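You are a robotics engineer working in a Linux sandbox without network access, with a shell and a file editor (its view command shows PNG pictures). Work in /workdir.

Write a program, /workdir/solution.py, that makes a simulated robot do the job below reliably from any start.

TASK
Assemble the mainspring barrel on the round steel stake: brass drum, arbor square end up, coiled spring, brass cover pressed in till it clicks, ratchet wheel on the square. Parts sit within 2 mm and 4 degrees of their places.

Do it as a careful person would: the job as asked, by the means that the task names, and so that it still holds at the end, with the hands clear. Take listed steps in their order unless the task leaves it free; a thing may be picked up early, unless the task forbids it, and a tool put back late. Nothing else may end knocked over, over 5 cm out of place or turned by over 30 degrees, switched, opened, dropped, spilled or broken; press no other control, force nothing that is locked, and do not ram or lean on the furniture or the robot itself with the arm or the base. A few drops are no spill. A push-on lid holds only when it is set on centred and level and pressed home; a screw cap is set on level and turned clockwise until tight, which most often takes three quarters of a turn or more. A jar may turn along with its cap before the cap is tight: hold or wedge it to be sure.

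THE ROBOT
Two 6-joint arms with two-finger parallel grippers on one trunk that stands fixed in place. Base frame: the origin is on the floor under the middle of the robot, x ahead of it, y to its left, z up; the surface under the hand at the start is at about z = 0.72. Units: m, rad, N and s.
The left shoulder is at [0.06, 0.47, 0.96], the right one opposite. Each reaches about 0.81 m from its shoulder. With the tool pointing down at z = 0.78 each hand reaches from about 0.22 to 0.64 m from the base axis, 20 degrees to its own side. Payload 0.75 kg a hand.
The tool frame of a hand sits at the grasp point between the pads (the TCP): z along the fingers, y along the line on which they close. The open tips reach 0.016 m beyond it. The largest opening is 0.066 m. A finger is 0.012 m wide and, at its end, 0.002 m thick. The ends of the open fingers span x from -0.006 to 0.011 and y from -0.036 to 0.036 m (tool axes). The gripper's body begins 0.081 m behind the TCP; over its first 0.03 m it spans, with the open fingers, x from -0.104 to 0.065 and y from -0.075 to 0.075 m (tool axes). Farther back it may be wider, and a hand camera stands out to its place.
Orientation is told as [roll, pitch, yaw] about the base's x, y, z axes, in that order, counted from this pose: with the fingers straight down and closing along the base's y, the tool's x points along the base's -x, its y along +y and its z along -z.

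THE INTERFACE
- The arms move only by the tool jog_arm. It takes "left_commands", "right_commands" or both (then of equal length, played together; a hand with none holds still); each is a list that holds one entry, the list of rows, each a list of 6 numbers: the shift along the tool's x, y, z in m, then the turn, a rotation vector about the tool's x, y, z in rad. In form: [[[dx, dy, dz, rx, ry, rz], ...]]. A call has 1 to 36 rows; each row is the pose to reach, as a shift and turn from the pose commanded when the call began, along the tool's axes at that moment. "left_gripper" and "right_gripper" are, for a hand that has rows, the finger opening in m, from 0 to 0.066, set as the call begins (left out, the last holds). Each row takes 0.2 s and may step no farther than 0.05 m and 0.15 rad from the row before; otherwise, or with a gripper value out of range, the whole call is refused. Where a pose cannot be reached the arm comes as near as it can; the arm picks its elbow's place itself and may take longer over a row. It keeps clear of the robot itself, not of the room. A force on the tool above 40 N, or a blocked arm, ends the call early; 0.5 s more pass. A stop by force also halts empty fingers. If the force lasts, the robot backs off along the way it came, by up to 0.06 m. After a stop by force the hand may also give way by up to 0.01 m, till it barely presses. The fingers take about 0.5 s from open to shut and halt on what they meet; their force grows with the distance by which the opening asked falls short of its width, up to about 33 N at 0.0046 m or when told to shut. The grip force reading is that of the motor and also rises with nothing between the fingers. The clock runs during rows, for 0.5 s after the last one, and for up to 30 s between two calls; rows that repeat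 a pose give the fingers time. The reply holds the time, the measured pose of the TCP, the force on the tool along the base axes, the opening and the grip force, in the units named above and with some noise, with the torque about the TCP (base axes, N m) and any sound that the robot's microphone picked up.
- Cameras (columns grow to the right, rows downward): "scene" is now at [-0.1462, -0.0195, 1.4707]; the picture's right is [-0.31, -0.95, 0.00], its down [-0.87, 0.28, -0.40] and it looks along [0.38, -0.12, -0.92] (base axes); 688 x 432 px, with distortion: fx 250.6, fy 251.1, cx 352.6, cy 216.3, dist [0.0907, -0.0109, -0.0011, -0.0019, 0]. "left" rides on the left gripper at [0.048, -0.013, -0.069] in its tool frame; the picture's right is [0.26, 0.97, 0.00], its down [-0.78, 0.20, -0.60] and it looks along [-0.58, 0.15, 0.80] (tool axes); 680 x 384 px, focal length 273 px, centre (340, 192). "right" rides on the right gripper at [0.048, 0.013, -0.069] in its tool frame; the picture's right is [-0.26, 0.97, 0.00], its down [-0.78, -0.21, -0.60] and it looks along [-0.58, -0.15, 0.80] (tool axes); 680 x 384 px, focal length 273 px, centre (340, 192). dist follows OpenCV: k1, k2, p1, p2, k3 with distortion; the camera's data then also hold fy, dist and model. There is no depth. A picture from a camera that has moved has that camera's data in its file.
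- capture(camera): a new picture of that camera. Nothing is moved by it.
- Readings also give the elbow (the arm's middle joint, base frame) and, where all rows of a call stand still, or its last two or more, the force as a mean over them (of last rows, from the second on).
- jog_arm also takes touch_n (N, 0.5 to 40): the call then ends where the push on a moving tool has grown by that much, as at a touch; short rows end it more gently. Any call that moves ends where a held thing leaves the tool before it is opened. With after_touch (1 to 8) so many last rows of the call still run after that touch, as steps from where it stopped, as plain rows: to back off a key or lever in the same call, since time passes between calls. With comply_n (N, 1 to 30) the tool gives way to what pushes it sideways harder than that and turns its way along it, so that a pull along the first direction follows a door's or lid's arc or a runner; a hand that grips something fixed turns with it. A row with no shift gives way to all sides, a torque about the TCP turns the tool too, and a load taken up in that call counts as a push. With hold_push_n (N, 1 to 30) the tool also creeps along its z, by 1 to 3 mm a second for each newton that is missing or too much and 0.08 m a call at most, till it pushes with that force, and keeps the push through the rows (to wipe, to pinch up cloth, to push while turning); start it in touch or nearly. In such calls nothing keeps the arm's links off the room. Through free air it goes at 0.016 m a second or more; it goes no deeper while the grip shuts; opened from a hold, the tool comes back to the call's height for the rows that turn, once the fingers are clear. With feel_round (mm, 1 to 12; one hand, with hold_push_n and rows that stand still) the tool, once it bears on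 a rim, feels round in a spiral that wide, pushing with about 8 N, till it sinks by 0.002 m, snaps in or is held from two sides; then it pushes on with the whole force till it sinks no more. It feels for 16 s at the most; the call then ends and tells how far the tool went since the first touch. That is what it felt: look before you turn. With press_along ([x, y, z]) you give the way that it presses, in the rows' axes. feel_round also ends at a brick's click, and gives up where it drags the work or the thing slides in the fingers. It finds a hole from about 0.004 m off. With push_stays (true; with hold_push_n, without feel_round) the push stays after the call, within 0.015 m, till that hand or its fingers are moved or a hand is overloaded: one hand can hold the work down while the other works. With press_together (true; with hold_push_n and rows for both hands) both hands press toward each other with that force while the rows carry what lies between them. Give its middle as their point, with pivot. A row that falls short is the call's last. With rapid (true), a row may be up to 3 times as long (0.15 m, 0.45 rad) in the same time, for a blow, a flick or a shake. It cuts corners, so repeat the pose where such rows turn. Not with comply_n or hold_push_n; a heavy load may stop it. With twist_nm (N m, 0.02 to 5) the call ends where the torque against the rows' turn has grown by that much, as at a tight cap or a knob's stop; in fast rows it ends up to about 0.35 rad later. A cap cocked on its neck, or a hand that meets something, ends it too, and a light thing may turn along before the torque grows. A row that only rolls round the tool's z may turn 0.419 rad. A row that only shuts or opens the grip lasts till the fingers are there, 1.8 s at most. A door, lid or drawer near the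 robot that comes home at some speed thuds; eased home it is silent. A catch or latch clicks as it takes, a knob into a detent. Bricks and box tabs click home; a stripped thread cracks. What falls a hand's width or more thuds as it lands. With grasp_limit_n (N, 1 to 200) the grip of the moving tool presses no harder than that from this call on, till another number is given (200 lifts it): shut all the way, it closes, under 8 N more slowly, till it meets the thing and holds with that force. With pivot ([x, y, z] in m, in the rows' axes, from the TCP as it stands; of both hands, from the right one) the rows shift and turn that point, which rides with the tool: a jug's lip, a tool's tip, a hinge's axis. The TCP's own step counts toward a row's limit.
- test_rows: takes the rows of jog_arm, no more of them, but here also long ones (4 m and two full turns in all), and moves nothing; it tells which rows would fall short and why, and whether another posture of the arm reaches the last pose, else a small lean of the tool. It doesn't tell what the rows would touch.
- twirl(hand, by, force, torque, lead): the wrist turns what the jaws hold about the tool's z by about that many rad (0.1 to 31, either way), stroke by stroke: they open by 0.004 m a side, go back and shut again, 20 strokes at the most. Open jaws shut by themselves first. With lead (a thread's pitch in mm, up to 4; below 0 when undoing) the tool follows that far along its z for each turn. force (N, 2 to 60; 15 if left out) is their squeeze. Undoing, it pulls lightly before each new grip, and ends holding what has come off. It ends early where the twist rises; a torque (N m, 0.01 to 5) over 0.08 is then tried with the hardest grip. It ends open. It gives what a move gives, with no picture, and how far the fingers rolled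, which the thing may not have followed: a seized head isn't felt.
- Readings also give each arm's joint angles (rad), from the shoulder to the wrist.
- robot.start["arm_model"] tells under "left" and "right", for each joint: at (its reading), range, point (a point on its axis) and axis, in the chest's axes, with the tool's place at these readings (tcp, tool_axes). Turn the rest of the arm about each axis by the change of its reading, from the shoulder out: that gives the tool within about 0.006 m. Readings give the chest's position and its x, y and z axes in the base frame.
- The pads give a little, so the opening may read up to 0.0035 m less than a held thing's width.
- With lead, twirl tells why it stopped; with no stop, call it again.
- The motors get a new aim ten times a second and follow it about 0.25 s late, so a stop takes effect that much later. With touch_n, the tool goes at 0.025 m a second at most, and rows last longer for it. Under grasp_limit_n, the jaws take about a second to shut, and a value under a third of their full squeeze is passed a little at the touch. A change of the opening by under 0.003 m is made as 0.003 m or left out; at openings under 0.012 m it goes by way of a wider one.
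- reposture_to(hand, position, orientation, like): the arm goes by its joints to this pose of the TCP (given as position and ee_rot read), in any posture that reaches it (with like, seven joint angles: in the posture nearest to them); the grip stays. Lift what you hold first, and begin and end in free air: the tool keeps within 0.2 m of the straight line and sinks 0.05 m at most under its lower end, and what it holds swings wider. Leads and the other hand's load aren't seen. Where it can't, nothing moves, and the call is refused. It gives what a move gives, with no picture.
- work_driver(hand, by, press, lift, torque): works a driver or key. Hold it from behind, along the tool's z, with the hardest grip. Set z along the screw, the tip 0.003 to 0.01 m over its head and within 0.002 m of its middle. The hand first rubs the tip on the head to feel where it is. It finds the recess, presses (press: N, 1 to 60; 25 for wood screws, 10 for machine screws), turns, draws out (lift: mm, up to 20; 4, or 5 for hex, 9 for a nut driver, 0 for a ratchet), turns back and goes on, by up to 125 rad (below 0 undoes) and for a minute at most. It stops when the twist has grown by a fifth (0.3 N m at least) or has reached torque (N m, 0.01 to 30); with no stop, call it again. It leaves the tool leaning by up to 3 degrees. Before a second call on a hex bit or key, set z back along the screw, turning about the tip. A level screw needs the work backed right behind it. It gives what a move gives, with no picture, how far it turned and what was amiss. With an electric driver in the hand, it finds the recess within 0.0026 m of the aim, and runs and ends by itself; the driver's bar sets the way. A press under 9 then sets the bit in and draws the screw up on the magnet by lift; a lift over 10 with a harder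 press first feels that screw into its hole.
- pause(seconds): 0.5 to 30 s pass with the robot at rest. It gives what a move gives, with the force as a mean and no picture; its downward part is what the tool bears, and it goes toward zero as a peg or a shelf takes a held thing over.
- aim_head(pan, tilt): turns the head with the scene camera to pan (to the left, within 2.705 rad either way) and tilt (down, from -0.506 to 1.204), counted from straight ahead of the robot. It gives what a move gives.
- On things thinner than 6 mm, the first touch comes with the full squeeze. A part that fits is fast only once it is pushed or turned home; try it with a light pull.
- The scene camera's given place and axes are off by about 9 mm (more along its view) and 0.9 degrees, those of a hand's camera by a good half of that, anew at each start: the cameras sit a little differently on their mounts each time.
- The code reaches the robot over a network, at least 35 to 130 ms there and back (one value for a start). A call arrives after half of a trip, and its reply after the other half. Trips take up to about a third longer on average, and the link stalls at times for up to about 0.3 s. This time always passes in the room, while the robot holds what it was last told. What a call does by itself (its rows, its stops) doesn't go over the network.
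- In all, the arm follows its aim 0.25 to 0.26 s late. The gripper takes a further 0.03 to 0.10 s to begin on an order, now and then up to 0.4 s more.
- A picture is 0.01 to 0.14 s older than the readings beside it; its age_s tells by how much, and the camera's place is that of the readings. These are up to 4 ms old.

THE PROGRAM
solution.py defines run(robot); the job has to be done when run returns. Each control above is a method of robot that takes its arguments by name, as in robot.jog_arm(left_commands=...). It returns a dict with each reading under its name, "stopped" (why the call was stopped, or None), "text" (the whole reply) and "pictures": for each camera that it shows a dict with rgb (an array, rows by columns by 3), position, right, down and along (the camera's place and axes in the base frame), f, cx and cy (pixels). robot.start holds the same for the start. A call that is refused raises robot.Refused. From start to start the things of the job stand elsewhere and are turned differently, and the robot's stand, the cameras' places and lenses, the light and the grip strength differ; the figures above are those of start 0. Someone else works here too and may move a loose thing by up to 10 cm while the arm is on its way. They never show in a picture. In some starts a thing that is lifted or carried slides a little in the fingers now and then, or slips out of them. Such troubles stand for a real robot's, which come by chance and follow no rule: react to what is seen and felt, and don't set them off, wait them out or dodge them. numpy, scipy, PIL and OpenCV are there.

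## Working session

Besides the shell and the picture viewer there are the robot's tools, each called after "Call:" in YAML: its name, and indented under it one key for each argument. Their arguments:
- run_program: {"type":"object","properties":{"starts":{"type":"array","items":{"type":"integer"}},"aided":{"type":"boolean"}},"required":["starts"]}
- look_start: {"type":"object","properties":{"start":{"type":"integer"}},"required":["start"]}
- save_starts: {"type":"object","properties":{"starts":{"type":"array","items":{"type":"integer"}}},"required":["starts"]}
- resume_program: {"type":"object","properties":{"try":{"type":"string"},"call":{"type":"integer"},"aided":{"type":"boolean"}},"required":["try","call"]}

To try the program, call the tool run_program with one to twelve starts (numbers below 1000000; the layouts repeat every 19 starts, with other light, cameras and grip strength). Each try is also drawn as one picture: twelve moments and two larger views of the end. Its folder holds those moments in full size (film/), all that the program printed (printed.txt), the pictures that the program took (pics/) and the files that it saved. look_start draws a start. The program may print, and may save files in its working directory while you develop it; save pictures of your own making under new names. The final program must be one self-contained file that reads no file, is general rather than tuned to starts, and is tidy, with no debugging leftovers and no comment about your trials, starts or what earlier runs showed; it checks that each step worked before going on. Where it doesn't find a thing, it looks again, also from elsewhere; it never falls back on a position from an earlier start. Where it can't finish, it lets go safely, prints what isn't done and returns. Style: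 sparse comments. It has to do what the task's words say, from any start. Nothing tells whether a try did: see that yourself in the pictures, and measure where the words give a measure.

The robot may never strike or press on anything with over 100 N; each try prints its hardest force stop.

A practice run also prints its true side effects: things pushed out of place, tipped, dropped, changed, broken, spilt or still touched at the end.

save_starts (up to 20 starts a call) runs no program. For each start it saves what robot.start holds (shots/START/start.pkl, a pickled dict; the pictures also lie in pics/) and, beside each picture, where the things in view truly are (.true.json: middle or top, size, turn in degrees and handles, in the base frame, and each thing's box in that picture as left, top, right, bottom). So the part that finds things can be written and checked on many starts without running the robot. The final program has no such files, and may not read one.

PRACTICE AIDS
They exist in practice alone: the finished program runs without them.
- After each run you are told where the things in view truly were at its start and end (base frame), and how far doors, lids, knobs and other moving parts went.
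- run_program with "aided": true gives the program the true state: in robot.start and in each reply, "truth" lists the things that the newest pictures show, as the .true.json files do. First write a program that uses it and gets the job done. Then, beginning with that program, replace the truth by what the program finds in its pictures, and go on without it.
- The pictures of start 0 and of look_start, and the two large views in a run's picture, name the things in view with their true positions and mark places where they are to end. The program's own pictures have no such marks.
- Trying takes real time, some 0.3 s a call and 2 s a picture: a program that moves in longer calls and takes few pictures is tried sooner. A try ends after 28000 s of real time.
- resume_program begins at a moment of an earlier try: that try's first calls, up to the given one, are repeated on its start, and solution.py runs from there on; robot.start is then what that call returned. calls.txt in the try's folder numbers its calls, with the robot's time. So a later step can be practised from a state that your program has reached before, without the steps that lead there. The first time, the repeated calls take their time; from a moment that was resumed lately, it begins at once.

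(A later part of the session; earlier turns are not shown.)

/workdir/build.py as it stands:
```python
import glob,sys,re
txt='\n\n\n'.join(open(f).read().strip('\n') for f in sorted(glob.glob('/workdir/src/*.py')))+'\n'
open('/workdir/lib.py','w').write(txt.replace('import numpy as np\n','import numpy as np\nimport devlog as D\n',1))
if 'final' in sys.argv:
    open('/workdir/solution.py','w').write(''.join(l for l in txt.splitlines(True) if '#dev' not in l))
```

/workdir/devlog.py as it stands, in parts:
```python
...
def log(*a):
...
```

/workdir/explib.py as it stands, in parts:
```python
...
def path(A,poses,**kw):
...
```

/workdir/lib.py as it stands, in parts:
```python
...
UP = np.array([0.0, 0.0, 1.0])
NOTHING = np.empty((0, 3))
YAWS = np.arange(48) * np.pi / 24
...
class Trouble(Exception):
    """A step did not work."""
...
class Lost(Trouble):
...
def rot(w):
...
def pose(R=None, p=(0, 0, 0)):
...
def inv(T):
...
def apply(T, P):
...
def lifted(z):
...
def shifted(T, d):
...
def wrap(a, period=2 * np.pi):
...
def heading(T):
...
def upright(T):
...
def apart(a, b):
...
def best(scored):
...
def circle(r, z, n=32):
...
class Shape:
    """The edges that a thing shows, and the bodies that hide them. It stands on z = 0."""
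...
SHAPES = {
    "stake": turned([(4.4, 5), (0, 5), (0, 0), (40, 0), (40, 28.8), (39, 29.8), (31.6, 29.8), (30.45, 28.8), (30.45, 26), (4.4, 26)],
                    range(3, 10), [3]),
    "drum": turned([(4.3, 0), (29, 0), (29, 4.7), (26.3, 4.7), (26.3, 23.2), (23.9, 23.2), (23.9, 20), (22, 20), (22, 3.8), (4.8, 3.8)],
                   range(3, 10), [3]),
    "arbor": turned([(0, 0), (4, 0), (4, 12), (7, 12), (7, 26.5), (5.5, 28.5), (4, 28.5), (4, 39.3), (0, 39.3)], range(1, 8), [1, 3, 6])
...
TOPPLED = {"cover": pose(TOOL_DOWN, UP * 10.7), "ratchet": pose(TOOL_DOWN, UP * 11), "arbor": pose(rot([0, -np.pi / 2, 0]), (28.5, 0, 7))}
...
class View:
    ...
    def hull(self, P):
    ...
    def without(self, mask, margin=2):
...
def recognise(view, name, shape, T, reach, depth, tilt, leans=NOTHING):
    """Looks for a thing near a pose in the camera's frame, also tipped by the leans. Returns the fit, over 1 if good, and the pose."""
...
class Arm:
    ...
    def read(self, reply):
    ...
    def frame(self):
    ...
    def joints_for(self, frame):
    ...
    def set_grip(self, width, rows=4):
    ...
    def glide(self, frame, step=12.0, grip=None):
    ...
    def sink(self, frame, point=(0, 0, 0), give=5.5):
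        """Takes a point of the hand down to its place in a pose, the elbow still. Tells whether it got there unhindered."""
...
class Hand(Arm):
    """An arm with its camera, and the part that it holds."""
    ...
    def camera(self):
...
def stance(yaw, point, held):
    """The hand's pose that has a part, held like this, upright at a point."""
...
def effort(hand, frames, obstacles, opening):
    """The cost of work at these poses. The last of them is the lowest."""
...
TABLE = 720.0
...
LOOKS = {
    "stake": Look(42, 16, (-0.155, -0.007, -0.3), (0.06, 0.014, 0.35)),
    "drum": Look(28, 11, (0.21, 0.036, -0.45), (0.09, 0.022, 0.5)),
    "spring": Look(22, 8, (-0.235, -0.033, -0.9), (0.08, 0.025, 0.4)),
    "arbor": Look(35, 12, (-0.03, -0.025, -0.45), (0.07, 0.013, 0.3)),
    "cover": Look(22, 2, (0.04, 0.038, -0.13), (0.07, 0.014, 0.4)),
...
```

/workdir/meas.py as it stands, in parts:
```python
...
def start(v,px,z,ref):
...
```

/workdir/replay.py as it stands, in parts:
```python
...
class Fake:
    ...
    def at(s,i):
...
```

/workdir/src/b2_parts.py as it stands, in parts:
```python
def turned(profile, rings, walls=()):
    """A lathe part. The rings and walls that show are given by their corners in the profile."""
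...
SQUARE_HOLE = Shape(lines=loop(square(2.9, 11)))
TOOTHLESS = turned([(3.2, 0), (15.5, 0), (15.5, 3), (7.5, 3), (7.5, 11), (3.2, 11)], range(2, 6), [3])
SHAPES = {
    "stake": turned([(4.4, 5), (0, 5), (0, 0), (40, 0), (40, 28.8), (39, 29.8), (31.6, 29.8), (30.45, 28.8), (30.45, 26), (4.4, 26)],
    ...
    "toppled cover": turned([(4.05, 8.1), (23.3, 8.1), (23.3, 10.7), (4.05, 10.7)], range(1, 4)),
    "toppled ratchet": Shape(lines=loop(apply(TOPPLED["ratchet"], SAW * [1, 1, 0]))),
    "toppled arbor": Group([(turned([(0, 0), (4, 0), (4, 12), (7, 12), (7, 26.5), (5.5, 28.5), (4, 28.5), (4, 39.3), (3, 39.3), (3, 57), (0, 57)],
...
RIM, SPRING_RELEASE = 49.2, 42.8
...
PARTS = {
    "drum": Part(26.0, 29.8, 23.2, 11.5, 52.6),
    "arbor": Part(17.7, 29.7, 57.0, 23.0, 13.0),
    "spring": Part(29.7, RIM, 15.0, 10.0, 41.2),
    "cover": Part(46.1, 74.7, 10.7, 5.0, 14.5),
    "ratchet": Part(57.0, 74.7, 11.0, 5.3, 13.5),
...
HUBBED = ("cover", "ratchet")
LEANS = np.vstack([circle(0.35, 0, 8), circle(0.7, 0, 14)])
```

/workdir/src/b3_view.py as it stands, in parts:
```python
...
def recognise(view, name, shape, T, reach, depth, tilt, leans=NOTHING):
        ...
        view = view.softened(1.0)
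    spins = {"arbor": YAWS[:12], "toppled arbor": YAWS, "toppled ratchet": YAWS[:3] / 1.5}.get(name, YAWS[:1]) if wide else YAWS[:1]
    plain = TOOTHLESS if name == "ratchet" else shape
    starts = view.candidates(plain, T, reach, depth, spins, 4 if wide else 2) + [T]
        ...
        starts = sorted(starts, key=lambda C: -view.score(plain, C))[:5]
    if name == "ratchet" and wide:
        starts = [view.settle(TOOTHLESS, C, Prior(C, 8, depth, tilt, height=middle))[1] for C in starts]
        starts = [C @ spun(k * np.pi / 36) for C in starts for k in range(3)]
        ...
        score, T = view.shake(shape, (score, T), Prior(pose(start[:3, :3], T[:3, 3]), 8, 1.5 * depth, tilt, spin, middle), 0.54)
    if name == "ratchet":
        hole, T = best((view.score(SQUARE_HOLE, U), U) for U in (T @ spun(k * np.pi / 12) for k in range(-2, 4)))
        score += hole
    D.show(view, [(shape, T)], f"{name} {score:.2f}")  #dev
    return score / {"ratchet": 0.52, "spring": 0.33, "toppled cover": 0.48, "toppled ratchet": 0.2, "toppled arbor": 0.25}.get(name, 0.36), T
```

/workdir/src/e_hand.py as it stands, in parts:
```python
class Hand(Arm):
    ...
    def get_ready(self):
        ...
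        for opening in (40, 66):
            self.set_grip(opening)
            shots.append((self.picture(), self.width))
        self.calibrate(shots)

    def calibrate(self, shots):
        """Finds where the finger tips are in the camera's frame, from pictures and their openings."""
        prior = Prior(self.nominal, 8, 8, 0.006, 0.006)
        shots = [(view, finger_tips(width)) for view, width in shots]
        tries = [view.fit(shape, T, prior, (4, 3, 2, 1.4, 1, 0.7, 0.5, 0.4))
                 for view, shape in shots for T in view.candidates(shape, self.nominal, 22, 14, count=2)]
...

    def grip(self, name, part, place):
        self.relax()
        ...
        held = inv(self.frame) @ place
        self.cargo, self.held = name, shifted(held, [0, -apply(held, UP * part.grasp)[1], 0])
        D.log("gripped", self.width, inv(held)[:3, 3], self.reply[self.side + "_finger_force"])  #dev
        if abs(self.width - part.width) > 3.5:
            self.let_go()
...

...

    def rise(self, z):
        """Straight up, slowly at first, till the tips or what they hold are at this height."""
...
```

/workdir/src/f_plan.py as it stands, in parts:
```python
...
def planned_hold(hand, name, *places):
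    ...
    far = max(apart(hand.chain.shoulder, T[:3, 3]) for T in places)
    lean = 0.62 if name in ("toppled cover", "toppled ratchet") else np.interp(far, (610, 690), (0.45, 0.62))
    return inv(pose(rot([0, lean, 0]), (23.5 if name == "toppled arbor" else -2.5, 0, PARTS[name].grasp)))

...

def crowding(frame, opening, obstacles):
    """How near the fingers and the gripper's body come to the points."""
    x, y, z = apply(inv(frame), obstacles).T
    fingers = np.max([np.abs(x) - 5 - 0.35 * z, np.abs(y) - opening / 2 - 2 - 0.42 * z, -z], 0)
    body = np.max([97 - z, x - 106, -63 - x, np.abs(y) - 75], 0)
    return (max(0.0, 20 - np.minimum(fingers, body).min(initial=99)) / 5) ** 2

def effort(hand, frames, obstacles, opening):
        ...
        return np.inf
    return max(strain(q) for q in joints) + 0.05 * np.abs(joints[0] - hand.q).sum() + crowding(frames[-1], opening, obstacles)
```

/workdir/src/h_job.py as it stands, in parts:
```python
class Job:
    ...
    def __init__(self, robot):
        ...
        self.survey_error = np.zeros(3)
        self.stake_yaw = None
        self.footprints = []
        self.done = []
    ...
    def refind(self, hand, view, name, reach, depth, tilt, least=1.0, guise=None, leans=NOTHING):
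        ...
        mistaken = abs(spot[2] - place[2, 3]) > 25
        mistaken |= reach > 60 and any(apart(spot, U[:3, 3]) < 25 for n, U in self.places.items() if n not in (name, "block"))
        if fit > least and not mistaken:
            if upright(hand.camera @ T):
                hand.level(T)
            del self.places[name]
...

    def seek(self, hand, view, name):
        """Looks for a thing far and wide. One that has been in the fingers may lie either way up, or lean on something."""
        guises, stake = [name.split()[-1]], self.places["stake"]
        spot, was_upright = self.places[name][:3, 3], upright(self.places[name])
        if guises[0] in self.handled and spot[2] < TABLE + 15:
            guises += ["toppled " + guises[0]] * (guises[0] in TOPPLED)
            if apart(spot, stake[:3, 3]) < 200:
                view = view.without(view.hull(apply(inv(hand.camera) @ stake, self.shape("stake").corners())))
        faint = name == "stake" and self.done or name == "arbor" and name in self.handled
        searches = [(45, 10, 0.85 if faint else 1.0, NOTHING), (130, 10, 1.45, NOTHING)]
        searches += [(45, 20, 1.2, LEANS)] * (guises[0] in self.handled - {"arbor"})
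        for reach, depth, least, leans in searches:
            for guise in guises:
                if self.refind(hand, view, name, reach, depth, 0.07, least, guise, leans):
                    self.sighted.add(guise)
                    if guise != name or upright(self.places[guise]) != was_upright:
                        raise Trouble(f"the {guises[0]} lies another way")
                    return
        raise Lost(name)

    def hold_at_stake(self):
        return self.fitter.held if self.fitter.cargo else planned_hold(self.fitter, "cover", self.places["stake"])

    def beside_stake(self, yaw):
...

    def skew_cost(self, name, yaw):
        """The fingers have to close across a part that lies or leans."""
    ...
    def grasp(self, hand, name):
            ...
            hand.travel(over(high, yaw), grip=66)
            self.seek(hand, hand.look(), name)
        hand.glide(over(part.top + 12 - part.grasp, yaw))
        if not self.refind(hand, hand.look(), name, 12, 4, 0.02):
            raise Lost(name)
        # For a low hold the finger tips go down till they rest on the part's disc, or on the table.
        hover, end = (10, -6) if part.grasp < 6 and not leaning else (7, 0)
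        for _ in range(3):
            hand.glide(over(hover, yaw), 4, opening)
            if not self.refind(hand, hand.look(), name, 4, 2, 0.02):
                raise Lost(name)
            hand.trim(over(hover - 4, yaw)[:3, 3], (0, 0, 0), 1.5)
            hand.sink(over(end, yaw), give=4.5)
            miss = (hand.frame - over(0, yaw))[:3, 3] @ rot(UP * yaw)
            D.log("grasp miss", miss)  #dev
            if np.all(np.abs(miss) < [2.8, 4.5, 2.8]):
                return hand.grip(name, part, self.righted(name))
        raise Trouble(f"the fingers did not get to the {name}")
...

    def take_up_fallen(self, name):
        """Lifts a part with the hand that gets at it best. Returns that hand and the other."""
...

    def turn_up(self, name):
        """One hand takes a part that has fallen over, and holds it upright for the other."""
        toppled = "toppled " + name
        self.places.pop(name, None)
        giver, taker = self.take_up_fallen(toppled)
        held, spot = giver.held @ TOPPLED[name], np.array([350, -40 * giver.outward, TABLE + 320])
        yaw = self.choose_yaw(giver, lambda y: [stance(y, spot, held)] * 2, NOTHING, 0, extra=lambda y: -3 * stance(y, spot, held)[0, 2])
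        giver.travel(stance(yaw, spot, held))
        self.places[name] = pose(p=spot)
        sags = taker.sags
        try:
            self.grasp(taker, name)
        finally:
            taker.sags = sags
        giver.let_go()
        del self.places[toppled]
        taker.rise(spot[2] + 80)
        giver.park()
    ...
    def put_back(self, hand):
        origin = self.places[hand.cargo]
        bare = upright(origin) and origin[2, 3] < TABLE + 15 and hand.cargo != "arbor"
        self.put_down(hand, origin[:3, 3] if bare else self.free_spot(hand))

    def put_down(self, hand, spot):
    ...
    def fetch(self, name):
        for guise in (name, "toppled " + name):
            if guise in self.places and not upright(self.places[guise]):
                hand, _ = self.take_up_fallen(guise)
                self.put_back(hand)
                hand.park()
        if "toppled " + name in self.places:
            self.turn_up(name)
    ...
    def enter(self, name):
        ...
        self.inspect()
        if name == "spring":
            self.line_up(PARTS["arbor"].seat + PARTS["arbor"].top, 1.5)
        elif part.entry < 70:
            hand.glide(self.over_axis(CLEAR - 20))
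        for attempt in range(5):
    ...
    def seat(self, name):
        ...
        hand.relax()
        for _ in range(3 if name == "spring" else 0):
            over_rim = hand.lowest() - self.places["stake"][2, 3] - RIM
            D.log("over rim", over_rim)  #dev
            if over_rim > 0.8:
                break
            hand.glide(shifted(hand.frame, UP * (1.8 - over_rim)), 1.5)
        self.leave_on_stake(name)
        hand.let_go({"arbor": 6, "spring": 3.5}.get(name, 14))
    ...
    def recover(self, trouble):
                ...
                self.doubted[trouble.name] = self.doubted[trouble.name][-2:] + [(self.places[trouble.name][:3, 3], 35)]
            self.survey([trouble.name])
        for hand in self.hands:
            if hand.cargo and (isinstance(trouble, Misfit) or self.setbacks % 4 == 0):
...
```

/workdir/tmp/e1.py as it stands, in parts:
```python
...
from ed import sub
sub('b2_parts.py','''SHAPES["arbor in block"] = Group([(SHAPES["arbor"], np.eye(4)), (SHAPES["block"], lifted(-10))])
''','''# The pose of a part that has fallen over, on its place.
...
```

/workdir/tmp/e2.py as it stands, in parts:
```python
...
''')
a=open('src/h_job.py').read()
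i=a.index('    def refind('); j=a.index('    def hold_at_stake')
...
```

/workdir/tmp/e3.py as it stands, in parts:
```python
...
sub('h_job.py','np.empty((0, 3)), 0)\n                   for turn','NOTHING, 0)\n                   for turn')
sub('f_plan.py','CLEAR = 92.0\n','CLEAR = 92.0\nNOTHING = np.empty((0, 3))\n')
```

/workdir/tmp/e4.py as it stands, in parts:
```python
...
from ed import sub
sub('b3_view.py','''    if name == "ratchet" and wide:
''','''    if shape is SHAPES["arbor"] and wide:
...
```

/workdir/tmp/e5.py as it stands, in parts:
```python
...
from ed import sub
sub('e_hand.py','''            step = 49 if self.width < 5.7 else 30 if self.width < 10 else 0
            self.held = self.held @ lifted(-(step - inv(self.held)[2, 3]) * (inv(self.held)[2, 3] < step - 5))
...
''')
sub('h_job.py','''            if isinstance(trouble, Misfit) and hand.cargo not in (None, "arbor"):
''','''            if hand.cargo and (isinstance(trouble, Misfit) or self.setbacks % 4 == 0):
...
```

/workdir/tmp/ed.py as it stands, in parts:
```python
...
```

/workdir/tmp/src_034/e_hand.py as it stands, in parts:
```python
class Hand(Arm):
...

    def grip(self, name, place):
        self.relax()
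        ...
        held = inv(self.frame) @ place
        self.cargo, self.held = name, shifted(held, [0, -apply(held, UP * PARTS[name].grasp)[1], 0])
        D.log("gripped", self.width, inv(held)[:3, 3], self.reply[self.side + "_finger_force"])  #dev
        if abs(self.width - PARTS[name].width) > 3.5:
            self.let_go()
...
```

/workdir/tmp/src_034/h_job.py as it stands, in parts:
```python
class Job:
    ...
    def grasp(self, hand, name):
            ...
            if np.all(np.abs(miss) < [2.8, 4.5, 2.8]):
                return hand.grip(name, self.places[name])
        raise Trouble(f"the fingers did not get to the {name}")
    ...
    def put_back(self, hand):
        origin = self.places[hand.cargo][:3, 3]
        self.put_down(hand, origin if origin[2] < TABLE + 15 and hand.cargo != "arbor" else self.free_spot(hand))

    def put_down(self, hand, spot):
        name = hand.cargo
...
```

View /workdir/tmp/s.png

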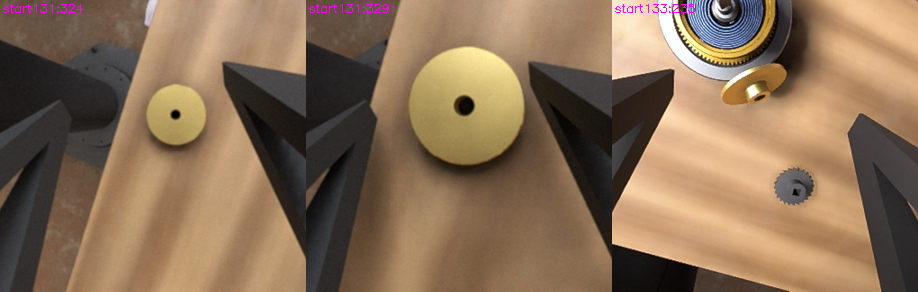

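```bash
cd /workdir; cat > tmp/t_ho.py <<'E'
import sys,time; sys.path.insert(0,'/workdir')
from replay import *
F=Fake('037_start131')
h=Hand(F,'right'); print(h.chain.range.round(2))
for lean in (0.4,0.45,0.5,0.55,0.62):
  for spot in ((350,40,1040),(350,40,1100),(400,0,1040),(330,0,1140),(350,-60,1100)):
    held=inv(pose(rot([0,lean,0]),(-2.5,0,2.5)))@TOPPLED['cover']
    c=[(effort(h,[stance(y,np.array(spot,float),held)],NOTHING,0),y) for y in YAWS]
    ok=[x for x in c if x[0]<np.inf]
    print(lean,spot,len(ok),[(round(a,1),round(y,2),h.joints_for(stance(y,np.array(spot,float),held)).round(2)) for a,y in sorted(ok)[:1]])
E
python3 tmp/t_ho.py; grep -h "yaw .* \[.* 2\.[0-9] [-0-9.]*\]" runs/037*/log.txt | head
```

```text
[[-3.05  3.05]
 [-1.82  1.22]
 [ 0.03  3.11]
 [-3.05  3.05]
 [-1.83  2.2 ]
 [-3.05  3.05]]
0.4 (350, 40, 1040) 14 [(np.float64(12.5), np.float64(3.14), array([ 1.19,  1.19,  0.97, -2.74,  1.97,  2.15]))]
0.4 (350, 40, 1100) 19 [(np.float64(12.1), np.float64(2.88), array([ 1.2 ,  1.13,  0.86, -2.72,  1.91,  1.84]))]
0.4 (400, 0, 1040) 14 [(np.float64(12.4), np.float64(5.24), array([ 0.81,  1.19,  0.97,  2.72,  2.  , -2.06]))]
0.4 (330, 0, 1140) 30 [(np.float64(12.1), np.float64(2.88), array([ 1.2 ,  0.88,  1.23, -2.69,  2.03,  1.89]))]
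0.4 (350, -60, 1100) 13 [(np.float64(13.6), np.float64(5.11), array([ 0.8 ,  0.79,  1.59,  2.69,  2.17, -2.27]))]
0.45 (350, 40, 1040) 14 [(np.float64(11.7), np.float64(3.14), array([ 1.2 ,  1.16,  1.01, -2.69,  1.96,  2.16]))]
0.45 (350, 40, 1100) 20 [(np.float64(11.3), np.float64(2.88), array([ 1.21,  1.12,  0.87, -2.66,  1.91,  1.84]))]
0.45 (400, 0, 1040) 16 [(np.float64(11.4), np.float64(2.88), array([ 1.1 ,  1.19,  0.95, -2.66,  1.99,  2.01]))]
0.45 (330, 0, 1140) 30 [(np.float64(11.3), np.float64(2.88), array([ 1.22,  0.87,  1.24, -2.64,  2.01,  1.9 ]))]
0.45 (350, -60, 1100) 15 [(np.float64(12.4), np.float64(3.01), array([ 1.13,  0.79,  1.57, -2.62,  2.15,  2.21]))]
0.5 (350, 40, 1040) 16 [(np.float64(10.7), np.float64(3.01), array([ 1.23,  1.19,  0.94, -2.61,  1.95,  2.03]))]
0.5 (350, 40, 1100) 20 [(np.float64(10.6), np.float64(2.88), array([ 1.23,  1.11,  0.88, -2.61,  1.9 ,  1.85]))]
0.5 (400, 0, 1040) 16 [(np.float64(10.7), np.float64(2.88), array([ 1.12,  1.17,  0.98, -2.6 ,  1.98,  2.02]))]
0.5 (330, 0, 1140) 28 [(np.float64(10.6), np.float64(2.88), array([ 1.24,  0.86,  1.24, -2.59,  2.  ,  1.9 ]))]
0.5 (350, -60, 1100) 17 [(np.float64(11.3), np.float64(2.88), array([ 1.16,  0.8 ,  1.52, -2.54,  2.15,  2.1 ]))]
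0.55 (350, 40, 1040) 16 [(np.float64(10.0), np.float64(3.01), array([ 1.24,  1.16,  0.96, -2.56,  1.94,  2.03]))]
0.55 (350, 40, 1100) 20 [(np.float64(10.0), np.float64(2.88), array([ 1.25,  1.09,  0.89, -2.56,  1.89,  1.85]))]
0.55 (400, 0, 1040) 17 [(np.float64(9.9), np.float64(2.88), array([ 1.14,  1.15,  1.  , -2.55,  1.97,  2.03]))]
0.55 (330, 0, 1140) 28 [(np.float64(9.8), np.float64(2.88), array([ 1.26,  0.84,  1.25, -2.53,  1.98,  1.9 ]))]
0.55 (350, -60, 1100) 20 [(np.float64(10.4), np.float64(2.88), array([ 1.18,  0.79,  1.53, -2.48,  2.13,  2.11]))]
0.62 (350, 40, 1040) 16 [(np.float64(9.1), np.float64(3.01), array([ 1.26,  1.13,  0.99, -2.49,  1.92,  2.04]))]
0.62 (350, 40, 1100) 20 [(np.float64(9.1), np.float64(2.88), array([ 1.27,  1.07,  0.9 , -2.49,  1.87,  1.84]))]
0.62 (400, 0, 1040) 19 [(np.float64(8.9), np.float64(2.75), array([ 1.16,  1.19,  0.88, -2.46,  1.96,  1.89]))]
0.62 (330, 0, 1140) 26 [(np.float64(8.9), np.float64(2.88), array([ 1.28,  0.83,  1.25, -2.46,  1.96,  1.9 ]))]
0.62 (350, -60, 1100) 21 [(np.float64(9.2), np.float64(2.88), array([ 1.21,  0.77,  1.54, -2.41,  2.1 ,  2.12]))]
```

```bash
cd /workdir; python3 - <<'E'
import sys,re; sys.path.insert(0,'tmp')
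from ed import sub
s=open('src/h_job.py').read()
a=s.index('    def seek('); b=s.index('    def hold_at_stake')
s=s[:a]+'''    def seek(self, hand, view, name):
        """Looks for a thing far and wide. One that has been in the fingers may lie either way up, or lean on something."""
        part, spot = name.split()[-1], self.places[name][:3, 3]
        guises, faint = [part], name == "stake" and self.done or name == "arbor" and name in self.handled
        searches = [(45, 10, 0.85 if faint else 1.0, NOTHING), (130, 10, 1.45, NOTHING)]
        if part in self.handled and spot[2] < TABLE + 100:
            guises += ["toppled " + part] * (part in TOPPLED)
            searches += [(45, 20, 1.2, LEANS)] * (part != "arbor")
            gap = apart(spot, self.places["stake"][:3, 3])
            if gap < 100:
                self.refind(hand, view, "stake", 30, 10, 0.07)
            if gap < 200 and spot[2] < TABLE + 15:
                view = view.without(view.hull(apply(inv(hand.camera) @ self.places["stake"], self.shape("stake").corners())))
        for reach, depth, least, leans in searches:
            for guise in guises:
                if self.refind(hand, view, name, reach, depth, 0.07, least, guise, leans):
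                    self.sighted.add(guise)
                    if guise != name:
                        raise Trouble(f"the {part} lies another way up")
                    return
        raise Lost(name)

'''+s[b:]
a=s.index('    def skew_cost('); b=s.index('        yaw = None\n')
s=s[:a]+'''    def shove(self, hand, name):
        """Pushes a part away from its neighbour with the shut fingers."""
        place, radius, obstacles = self.places[name], LOOKS[name].radius, self.obstacles(name)
        corners = apply(place, self.shape(name).corners())
        target = corners.mean(0) + 0.5 * radius * (place[:3, 2] * place[2, 2] - UP)
        target[2] = max(target[2] - 5, min(corners[:, 2].min(), place[2, 3]) + 3)
        options = []
        for way in circle(1, 0, 24):
            path = [pose(hand.frame[:3, :3], target + way * s) for s in np.linspace(-radius - 14, 14, 8)]
            goal = np.r_[target[:2], TABLE] + way * (radius + 14)
            if all(clearance(T, 0, obstacles) > 2 and hand.joints_for(T) is not None for T in path):
                room = min(12, *(clearance(T, 0, obstacles) for T in path))
                options.append((room + 0.3 * apart(obstacles.T, goal).min() - 0.1 * apart(self.fitter.chain.shoulder, goal), path, goal))
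        self.places[name] = pose(p=np.r_[target[:2], TABLE])
        if options:
            _, (start, *_, end), goal = best(options)
            D.log("shove", start[:3, 3], end[:3, 3], _)  #dev
            hand.glide(shifted(start, UP * (hand.frame - start)[2, 3]), grip=0)
            hand.glide(shifted(start, 12 * UP), 6)
            if hand.sink(start):
                hand.glide(end, 4)
                self.places[name] = pose(p=goal)
        raise Trouble(f"the {name} does not lie free")

    def grasp(self, hand, name):
        part = PARTS[name]
        held = planned_hold(hand, name, self.places[name], self.places["stake" if hand is self.fitter else name])
        opening = {"cover": 27, "ratchet": 23}.get(name, min(66, part.width + 18))

        def extra(yaw):
            if name == "toppled arbor":
                return 100 * wrap(yaw - heading(self.places[name])) ** 2
            cost = sum(5 * np.cos(yaw - heading(other.frame)) ** 2 for other in self.hands if other.cargo)
            return cost + (self.square_cost(yaw, held) if name == "ratchet" and hand is self.fitter else 0)

        def over(z, yaw):
            return stance(yaw, self.places[name][:3, 3] + UP * z, held)

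'''+s[b:]
a=s.index('    def take_up_fallen('); b=s.index('        held, spot = giver.held')
s=s[:a]+'''    def turn_up(self, name):
        """One hand takes a part that has fallen over, and holds it upright for the other."""
        toppled = "toppled " + name
        self.places.pop(name, None)
        place = self.places[toppled]

        def unfitness(hand):
            hold, yaws = planned_hold(hand, toppled, place), [heading(place)] if name == "arbor" else YAWS[::2]
            cost = min(effort(hand, [stance(y, place[:3, 3] + UP * z, hold) for z in (CLEAR, 0)], self.obstacles(toppled), 66) for y in yaws)
            return not hand.cargo, cost + 2 * (hand is self.fitter), apart(hand.chain.shoulder, place[:3, 3])

        giver, taker = sorted(self.hands, key=unfitness)
        taker.park()
        if not giver.cargo:
            self.grasp(giver, toppled)
        giver.rise(TABLE + CLEAR)
'''+s[b:]
open('src/h_job.py','w').write(s)
sub('h_job.py','''        for guise in (name, "toppled " + name):
            if guise in self.places and not upright(self.places[guise]):
                hand, _ = self.take_up_fallen(guise)
                self.put_back(hand)
                hand.park()
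''','')
sub('h_job.py','part.grasp < 6 and not leaning','part.grasp < 6')
sub('h_job.py','hand.grip(name, part, self.righted(name))','hand.grip(name, self.places[name])')
sub('e_hand.py','def grip(self, name, part, place):','def grip(self, name, place):')
sub('e_hand.py','UP * part.grasp)[1], 0])','UP * PARTS[name].grasp)[1], 0])')
sub('e_hand.py','abs(self.width - part.width)','abs(self.width - PARTS[name].width)')
sub('h_job.py','''            self.seek(hand, hand.look(), name)
        hand.glide(over(part.top''','''            self.seek(hand, hand.look(), name)
            if not upright(self.places[name]):
                self.shove(hand, name)
        if clearance(over(0, yaw), opening, self.obstacles(name)) < 1:
            self.shove(hand, name)
        hand.glide(over(part.top''')
sub('h_job.py','''        origin = self.places[hand.cargo]
        bare = upright(origin) and origin[2, 3] < TABLE + 15 and hand.cargo != "arbor"
        self.put_down(hand, origin[:3, 3] if bare else self.free_spot(hand))
''','''        origin = self.places[hand.cargo][:3, 3]
        bare = origin[2] < TABLE + 15 and hand.cargo != "arbor" and apart(self.obstacles(hand.cargo).T, origin).min() > 50
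        self.put_down(hand, origin if bare else self.free_spot(hand))
''')
sub('h_job.py','''        mistaken |= reach > 60 and any(apart(spot, U[:3, 3]) < 25 for n, U in self.places.items() if n not in (name, "block"))
''','''        mistaken |= reach > 60 and any(apart(spot, U[:3, 3]) < 25 for n, U in self.places.items() if n not in (name, "block"))
        if name.split()[-1] in self.handled and apart(spot, self.places["stake"][:3, 3]) < 20:
            mistaken |= spot[2] < self.places["stake"][2, 3] + PARTS[name.split()[-1]].seat - 8
''')
sub('h_job.py','''            self.survey([trouble.name])
''','''            if trouble.name in self.handled and self.setbacks % 4 == 3:
                self.places[trouble.name] = self.places["stake"] @ lifted(RIM - 5)
            else:
                self.survey([trouble.name])
''')
sub('f_plan.py','''    lean = 0.62 if name in ("toppled cover", "toppled ratchet") else np.interp(far, (610, 690), (0.45, 0.62))
''','''    lean = np.interp(far, (610, 690), (0.45, 0.62))
''')
sub('f_plan.py','''def crowding(frame, opening, obstacles):''','''def clearance(frame, opening, obstacles):''')
sub('f_plan.py','''np.abs(y) - opening / 2 - 2 - 0.42 * z, -z], 0)''','''np.abs(y) - opening / 2 - 2 - 0.42 * z, opening / 2 - np.abs(y), -z], 0)''')
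sub('f_plan.py','''    return (max(0.0, 20 - np.minimum(fingers, body).min(initial=99)) / 5) ** 2''','''    return np.minimum(fingers, body).min(initial=99)''')
sub('f_plan.py','''    return max(strain(q) for q in joints) + 0.05 * np.abs(joints[0] - hand.q).sum() + crowding(frames[-1], opening, obstacles)''',
'''    crowding = (max(0.0, 20 - clearance(frames[-1], opening, obstacles)) / 5) ** 2
    return max(strain(q) for q in joints) + 0.05 * np.abs(joints[0] - hand.q).sum() + crowding''')
sub('b2_parts.py','circle(0.7, 0, 14)])','circle(0.7, 0, 14), circle(1.0, 0, 18)])')
# closed-loop small rises
sub('e_hand.py','''        for _ in range(3):
            self.set_grip(opening)
            D.log("opened", self.width - opening)  #dev
            if self.width > opening - 1.0:
                break
            self.set_grip(self.width - 3.2)
            self.glide(shifted(self.frame, 2.5 * UP), 1.5)
        self.cargo = self.held = None
''','''        self.set_grip(opening)
        for _ in range(4):
            D.log("opened", self.width - opening)  #dev
            if self.width < opening - 1.0:
                self.set_grip(self.width - 3.2)
                self.inch_up(self.lowest() + 1.5)
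                self.set_grip(opening)
        self.cargo = self.held = None
''')
sub('e_hand.py','''    def rise(self, z):''','''    def inch_up(self, z):
        """Aims ever higher till the fingers' lowest corner is at this height."""
        for lead in np.arange(1, 12, 1.5):
            if self.lowest() < z:
                self.glide(shifted(self.frame, UP * (z - self.lowest() + lead)), 1.5)
                D.log("inch", self.lowest() - z)  #dev

    def rise(self, z):''')
sub('h_job.py','''        for _ in range(3 if name == "spring" else 0):
            over_rim = hand.lowest() - self.places["stake"][2, 3] - RIM
            D.log("over rim", over_rim)  #dev
            if over_rim > 0.8:
                break
            hand.glide(shifted(hand.frame, UP * (1.8 - over_rim)), 1.5)
''','''        if name == "spring":
            D.log("over rim", hand.lowest() - self.places["stake"][2, 3] - RIM)  #dev
            hand.inch_up(self.places["stake"][2, 3] + RIM + 0.8)
''')
E
python3 build.py; python3 -c "import lib"; grep -h "over rim" runs/034*/log.txt runs/037*/log.txt runs/027*/log.txt | awk '{printf "%s:%s ", $1,$4}'
```

```text
168:-0.09 169:1.25 137:-1.60 138:1.70 143:1.31 141:1.07 183:-2.44 184:2.56 211:0.83 168:2.93 139:1.62 131:1.43 139:2.05 152:1.24 178:3.24 141:-2.89 142:1.45 135:1.57 178:0.55 179:0.94 153:2.45 171:0.40 172:1.34 236:-1.23 237:-1.20 238:-0.93 298:-2.86 299:-1.34 300:0.66 145:3.19 185:1.82 141:2.04 151:-0.12 152:0.42 153:0.72 170:3.11 137:3.16 142:1.35 138:0.24 139:0.46 140:2.12 171:-0.34 172:3.25 182:-2.11 183:2.34 176:3.04 154:3.80 213:1.11 
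```

```bash
cd /workdir; python3 - <<'E'
import sys,re; sys.path.insert(0,'tmp')
from ed import sub
sub('h_job.py','''            if not upright(self.places[name]):
                self.shove(hand, name)
        if clearance(over(0, yaw), opening, self.obstacles(name)) < 1:
            self.shove(hand, name)
''','''            movable = name != "arbor" and apart(self.places[name][:3, 3], self.places["stake"][:3, 3]) > 15
            if movable and not upright(self.places[name]):
                self.shove(hand, name)
        if movable and clearance(over(0, yaw), opening, self.obstacles(name)) < 1:
            self.shove(hand, name)
''')
E
python3 build.py; cat > tmp/t_tr.py <<'E'
import sys,time; sys.path.insert(0,'/workdir')
from replay import *
F=Fake('037_start130'); ims=[]
h,v=F.at(396); g='toppled ratchet'
fit,T=recognise(v,g,SHAPES[g],inv(h.camera)@pose(p=(370,-60,727)),45,10,0.002); W=h.camera@T; print(fit,W[:3,3]); ims.append(draw(v,[(SHAPES[g],T)],300,f'{fit:.2f}'))
h,v=F.at(399)
for reach,tilt in ((12,.002),(12,.03),(25,.002),(25,.05)):
    fit,T=recognise(v,g,SHAPES[g],inv(h.camera)@W,reach,4,tilt); U=h.camera@T; print(reach,tilt,fit,U[:3,3],U[:3,2],np.degrees(heading(U)-heading(W))); ims.append(draw(v,[(SHAPES[g],T)],300,f'{fit:.2f}'))
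sheet(ims[:2]+ims[3:4],3,'tmp/s.png')
E
python3 tmp/t_tr.py
```

```text
0.6338833637145914 [374.24 -64.2  726.91]
12 0.002 0.37527781243474917 [375.11 -61.19 726.73] [ 0. -0.  1.] 0.41575511352389444
12 0.03 0.37604124050196863 [375.19 -61.27 727.7 ] [ 0. -0.  1.] -0.5628864975799716
25 0.002 2.4951503207334222 [368.25 -59.93 713.75] [-0.  0.  1.] 13.927735306073695
25 0.05 2.5902915509829274 [368.58 -60.23 714.19] [-0.03  0.02  1.  ] 13.98773343114662
```

View /workdir/tmp/s.png

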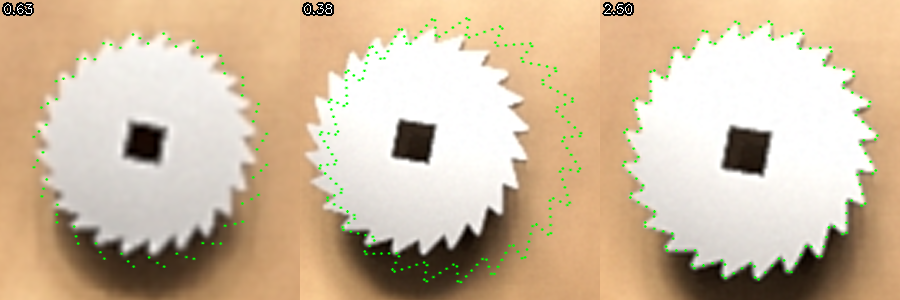

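```bash
cd /workdir; python3 - <<'E'
import sys,re; sys.path.insert(0,'tmp')
from ed import sub
sub('b2_parts.py','''TOOTHLESS = turned([(3.2, 0), (15.5, 0), (15.5, 3), (7.5, 3), (7.5, 11), (3.2, 11)], range(2, 6), [3])
''','''TOOTHLESS = {"ratchet": turned([(3.2, 0), (15.5, 0), (15.5, 3), (7.5, 3), (7.5, 11), (3.2, 11)], range(2, 6), [3]),
             "toppled ratchet": Shape([(3.2, 11), (15.8, 11)])}
''')
sub('b2_parts.py','''SAW * [1, 1, 0]))),''','''SAW * [1, 1, 0]))) + SQUARE_HOLE * 0,''')
sub('b2_parts.py',' + SQUARE_HOLE * 0,',',')
sub('b3_view.py','''"toppled arbor": YAWS, "toppled ratchet": YAWS[:3] / 1.5}''','''"toppled arbor": YAWS}''')
sub('b3_view.py','''plain = TOOTHLESS if name == "ratchet" else shape''','''plain = TOOTHLESS.get(name, shape)''')
sub('b3_view.py','''    if name == "ratchet" and wide:
        starts = [view.settle(TOOTHLESS, C,''','''    if name in TOOTHLESS and wide:
        starts = [view.settle(plain, C,''')
sub('b3_view.py','''    if name == "ratchet":
        hole''','''    if name in TOOTHLESS:
        hole''')
sub('b3_view.py','"toppled ratchet": 0.2,','"toppled ratchet": 0.52,')
E
python3 build.py; grep -l "toppled ratchet" runs/*/log.txt; grep -h "refind toppled ratchet [1-9]" runs/029*/log.txt | cut -c1-130;  cat > tmp/t_tr.py <<'E'
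import sys,time,re; sys.path.insert(0,'/workdir')
from replay import *
ims=[]; g='toppled ratchet'; rng=np.random.default_rng(0)
for run,calls in (('037_start130',(391,396,399)),):
  F=Fake(run)
  for c in calls:
    h,v=F.at(c); out=[]
    for k in range(5):
        fit,T=recognise(v,g,SHAPES[g],inv(h.camera)@pose(p=np.array([370,-60,720])+rng.normal(size=3)*[8,8,5]),45,10,0.002); W=h.camera@T; out.append((round(fit,2),round(W[2,3])))
    print(c,out); ims.append(draw(v,[(SHAPES[g],T)],200,f'{fit:.2f}'))
# false positives: upright ratchet pictures and others
F=Fake('037_start130')
for l in open('runs/037_start130/log.txt'):
    m=re.match(r'\s*(\d+) refind (ratchet|cover|spring|drum|stake) [1-9].* at \[(.*)\]',l)
    if m and rng.random()<0.25:
        h,v=F.at(int(m[1])); p=np.array(m[3].split(),float)
        print(m[2],round(recognise(v,g,SHAPES[g],inv(h.camera)@pose(p=p),45,10,0.002)[0],2),end='; ')
sheet(ims,3,'tmp/s.png')
E
python3 tmp/t_tr.py
```

```text
runs/029_start90/log.txt
runs/037_start130/log.txt
runs/037_start132/log.txt
runs/037_start137/log.txt
  6 refind toppled ratchet 1.78 False d [-19.5 -31.9 3.5] sag [1.0 0.7 -3.1] at [459.5 -69.9 723.5]
 11 refind toppled ratchet 1.97 False d [1.7 4.0 0.5] sag [-1.5 1.6 -0.8] at [461.2 -65.9 724.0]
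 14 refind toppled ratchet 2.80 False d [-1.1 -1.9 -3.5] sag [-1.5 1.6 -0.8] at [460.1 -67.9 720.5]
 16 refind toppled ratchet 2.97 False d [-0.5 -0.3 -0.3] sag [-1.5 1.6 -0.8] at [459.6 -68.2 720.2]
391 [(np.float64(1.31), 714), (np.float64(1.35), 714), (np.float64(1.3), 714), (np.float64(1.01), 724), (np.float64(0.88), 729)]
396 [(np.float64(1.72), 714), (np.float64(1.66), 716), (np.float64(1.73), 715), (np.float64(1.72), 714), (np.float64(1.73), 714)]
399 [(np.float64(2.48), 714), (np.float64(2.48), 714), (np.float64(2.47), 714), (np.float64(2.48), 714), (np.float64(2.47), 714)]
stake 0.18; stake 0.13; drum 0.15; stake 0.16; stake 0.24; spring 0.43; spring 0.5; stake 0.76; stake 0.55; cover 0.44; cover 0.24; stake 0.21; ratchet 0.26; 
```

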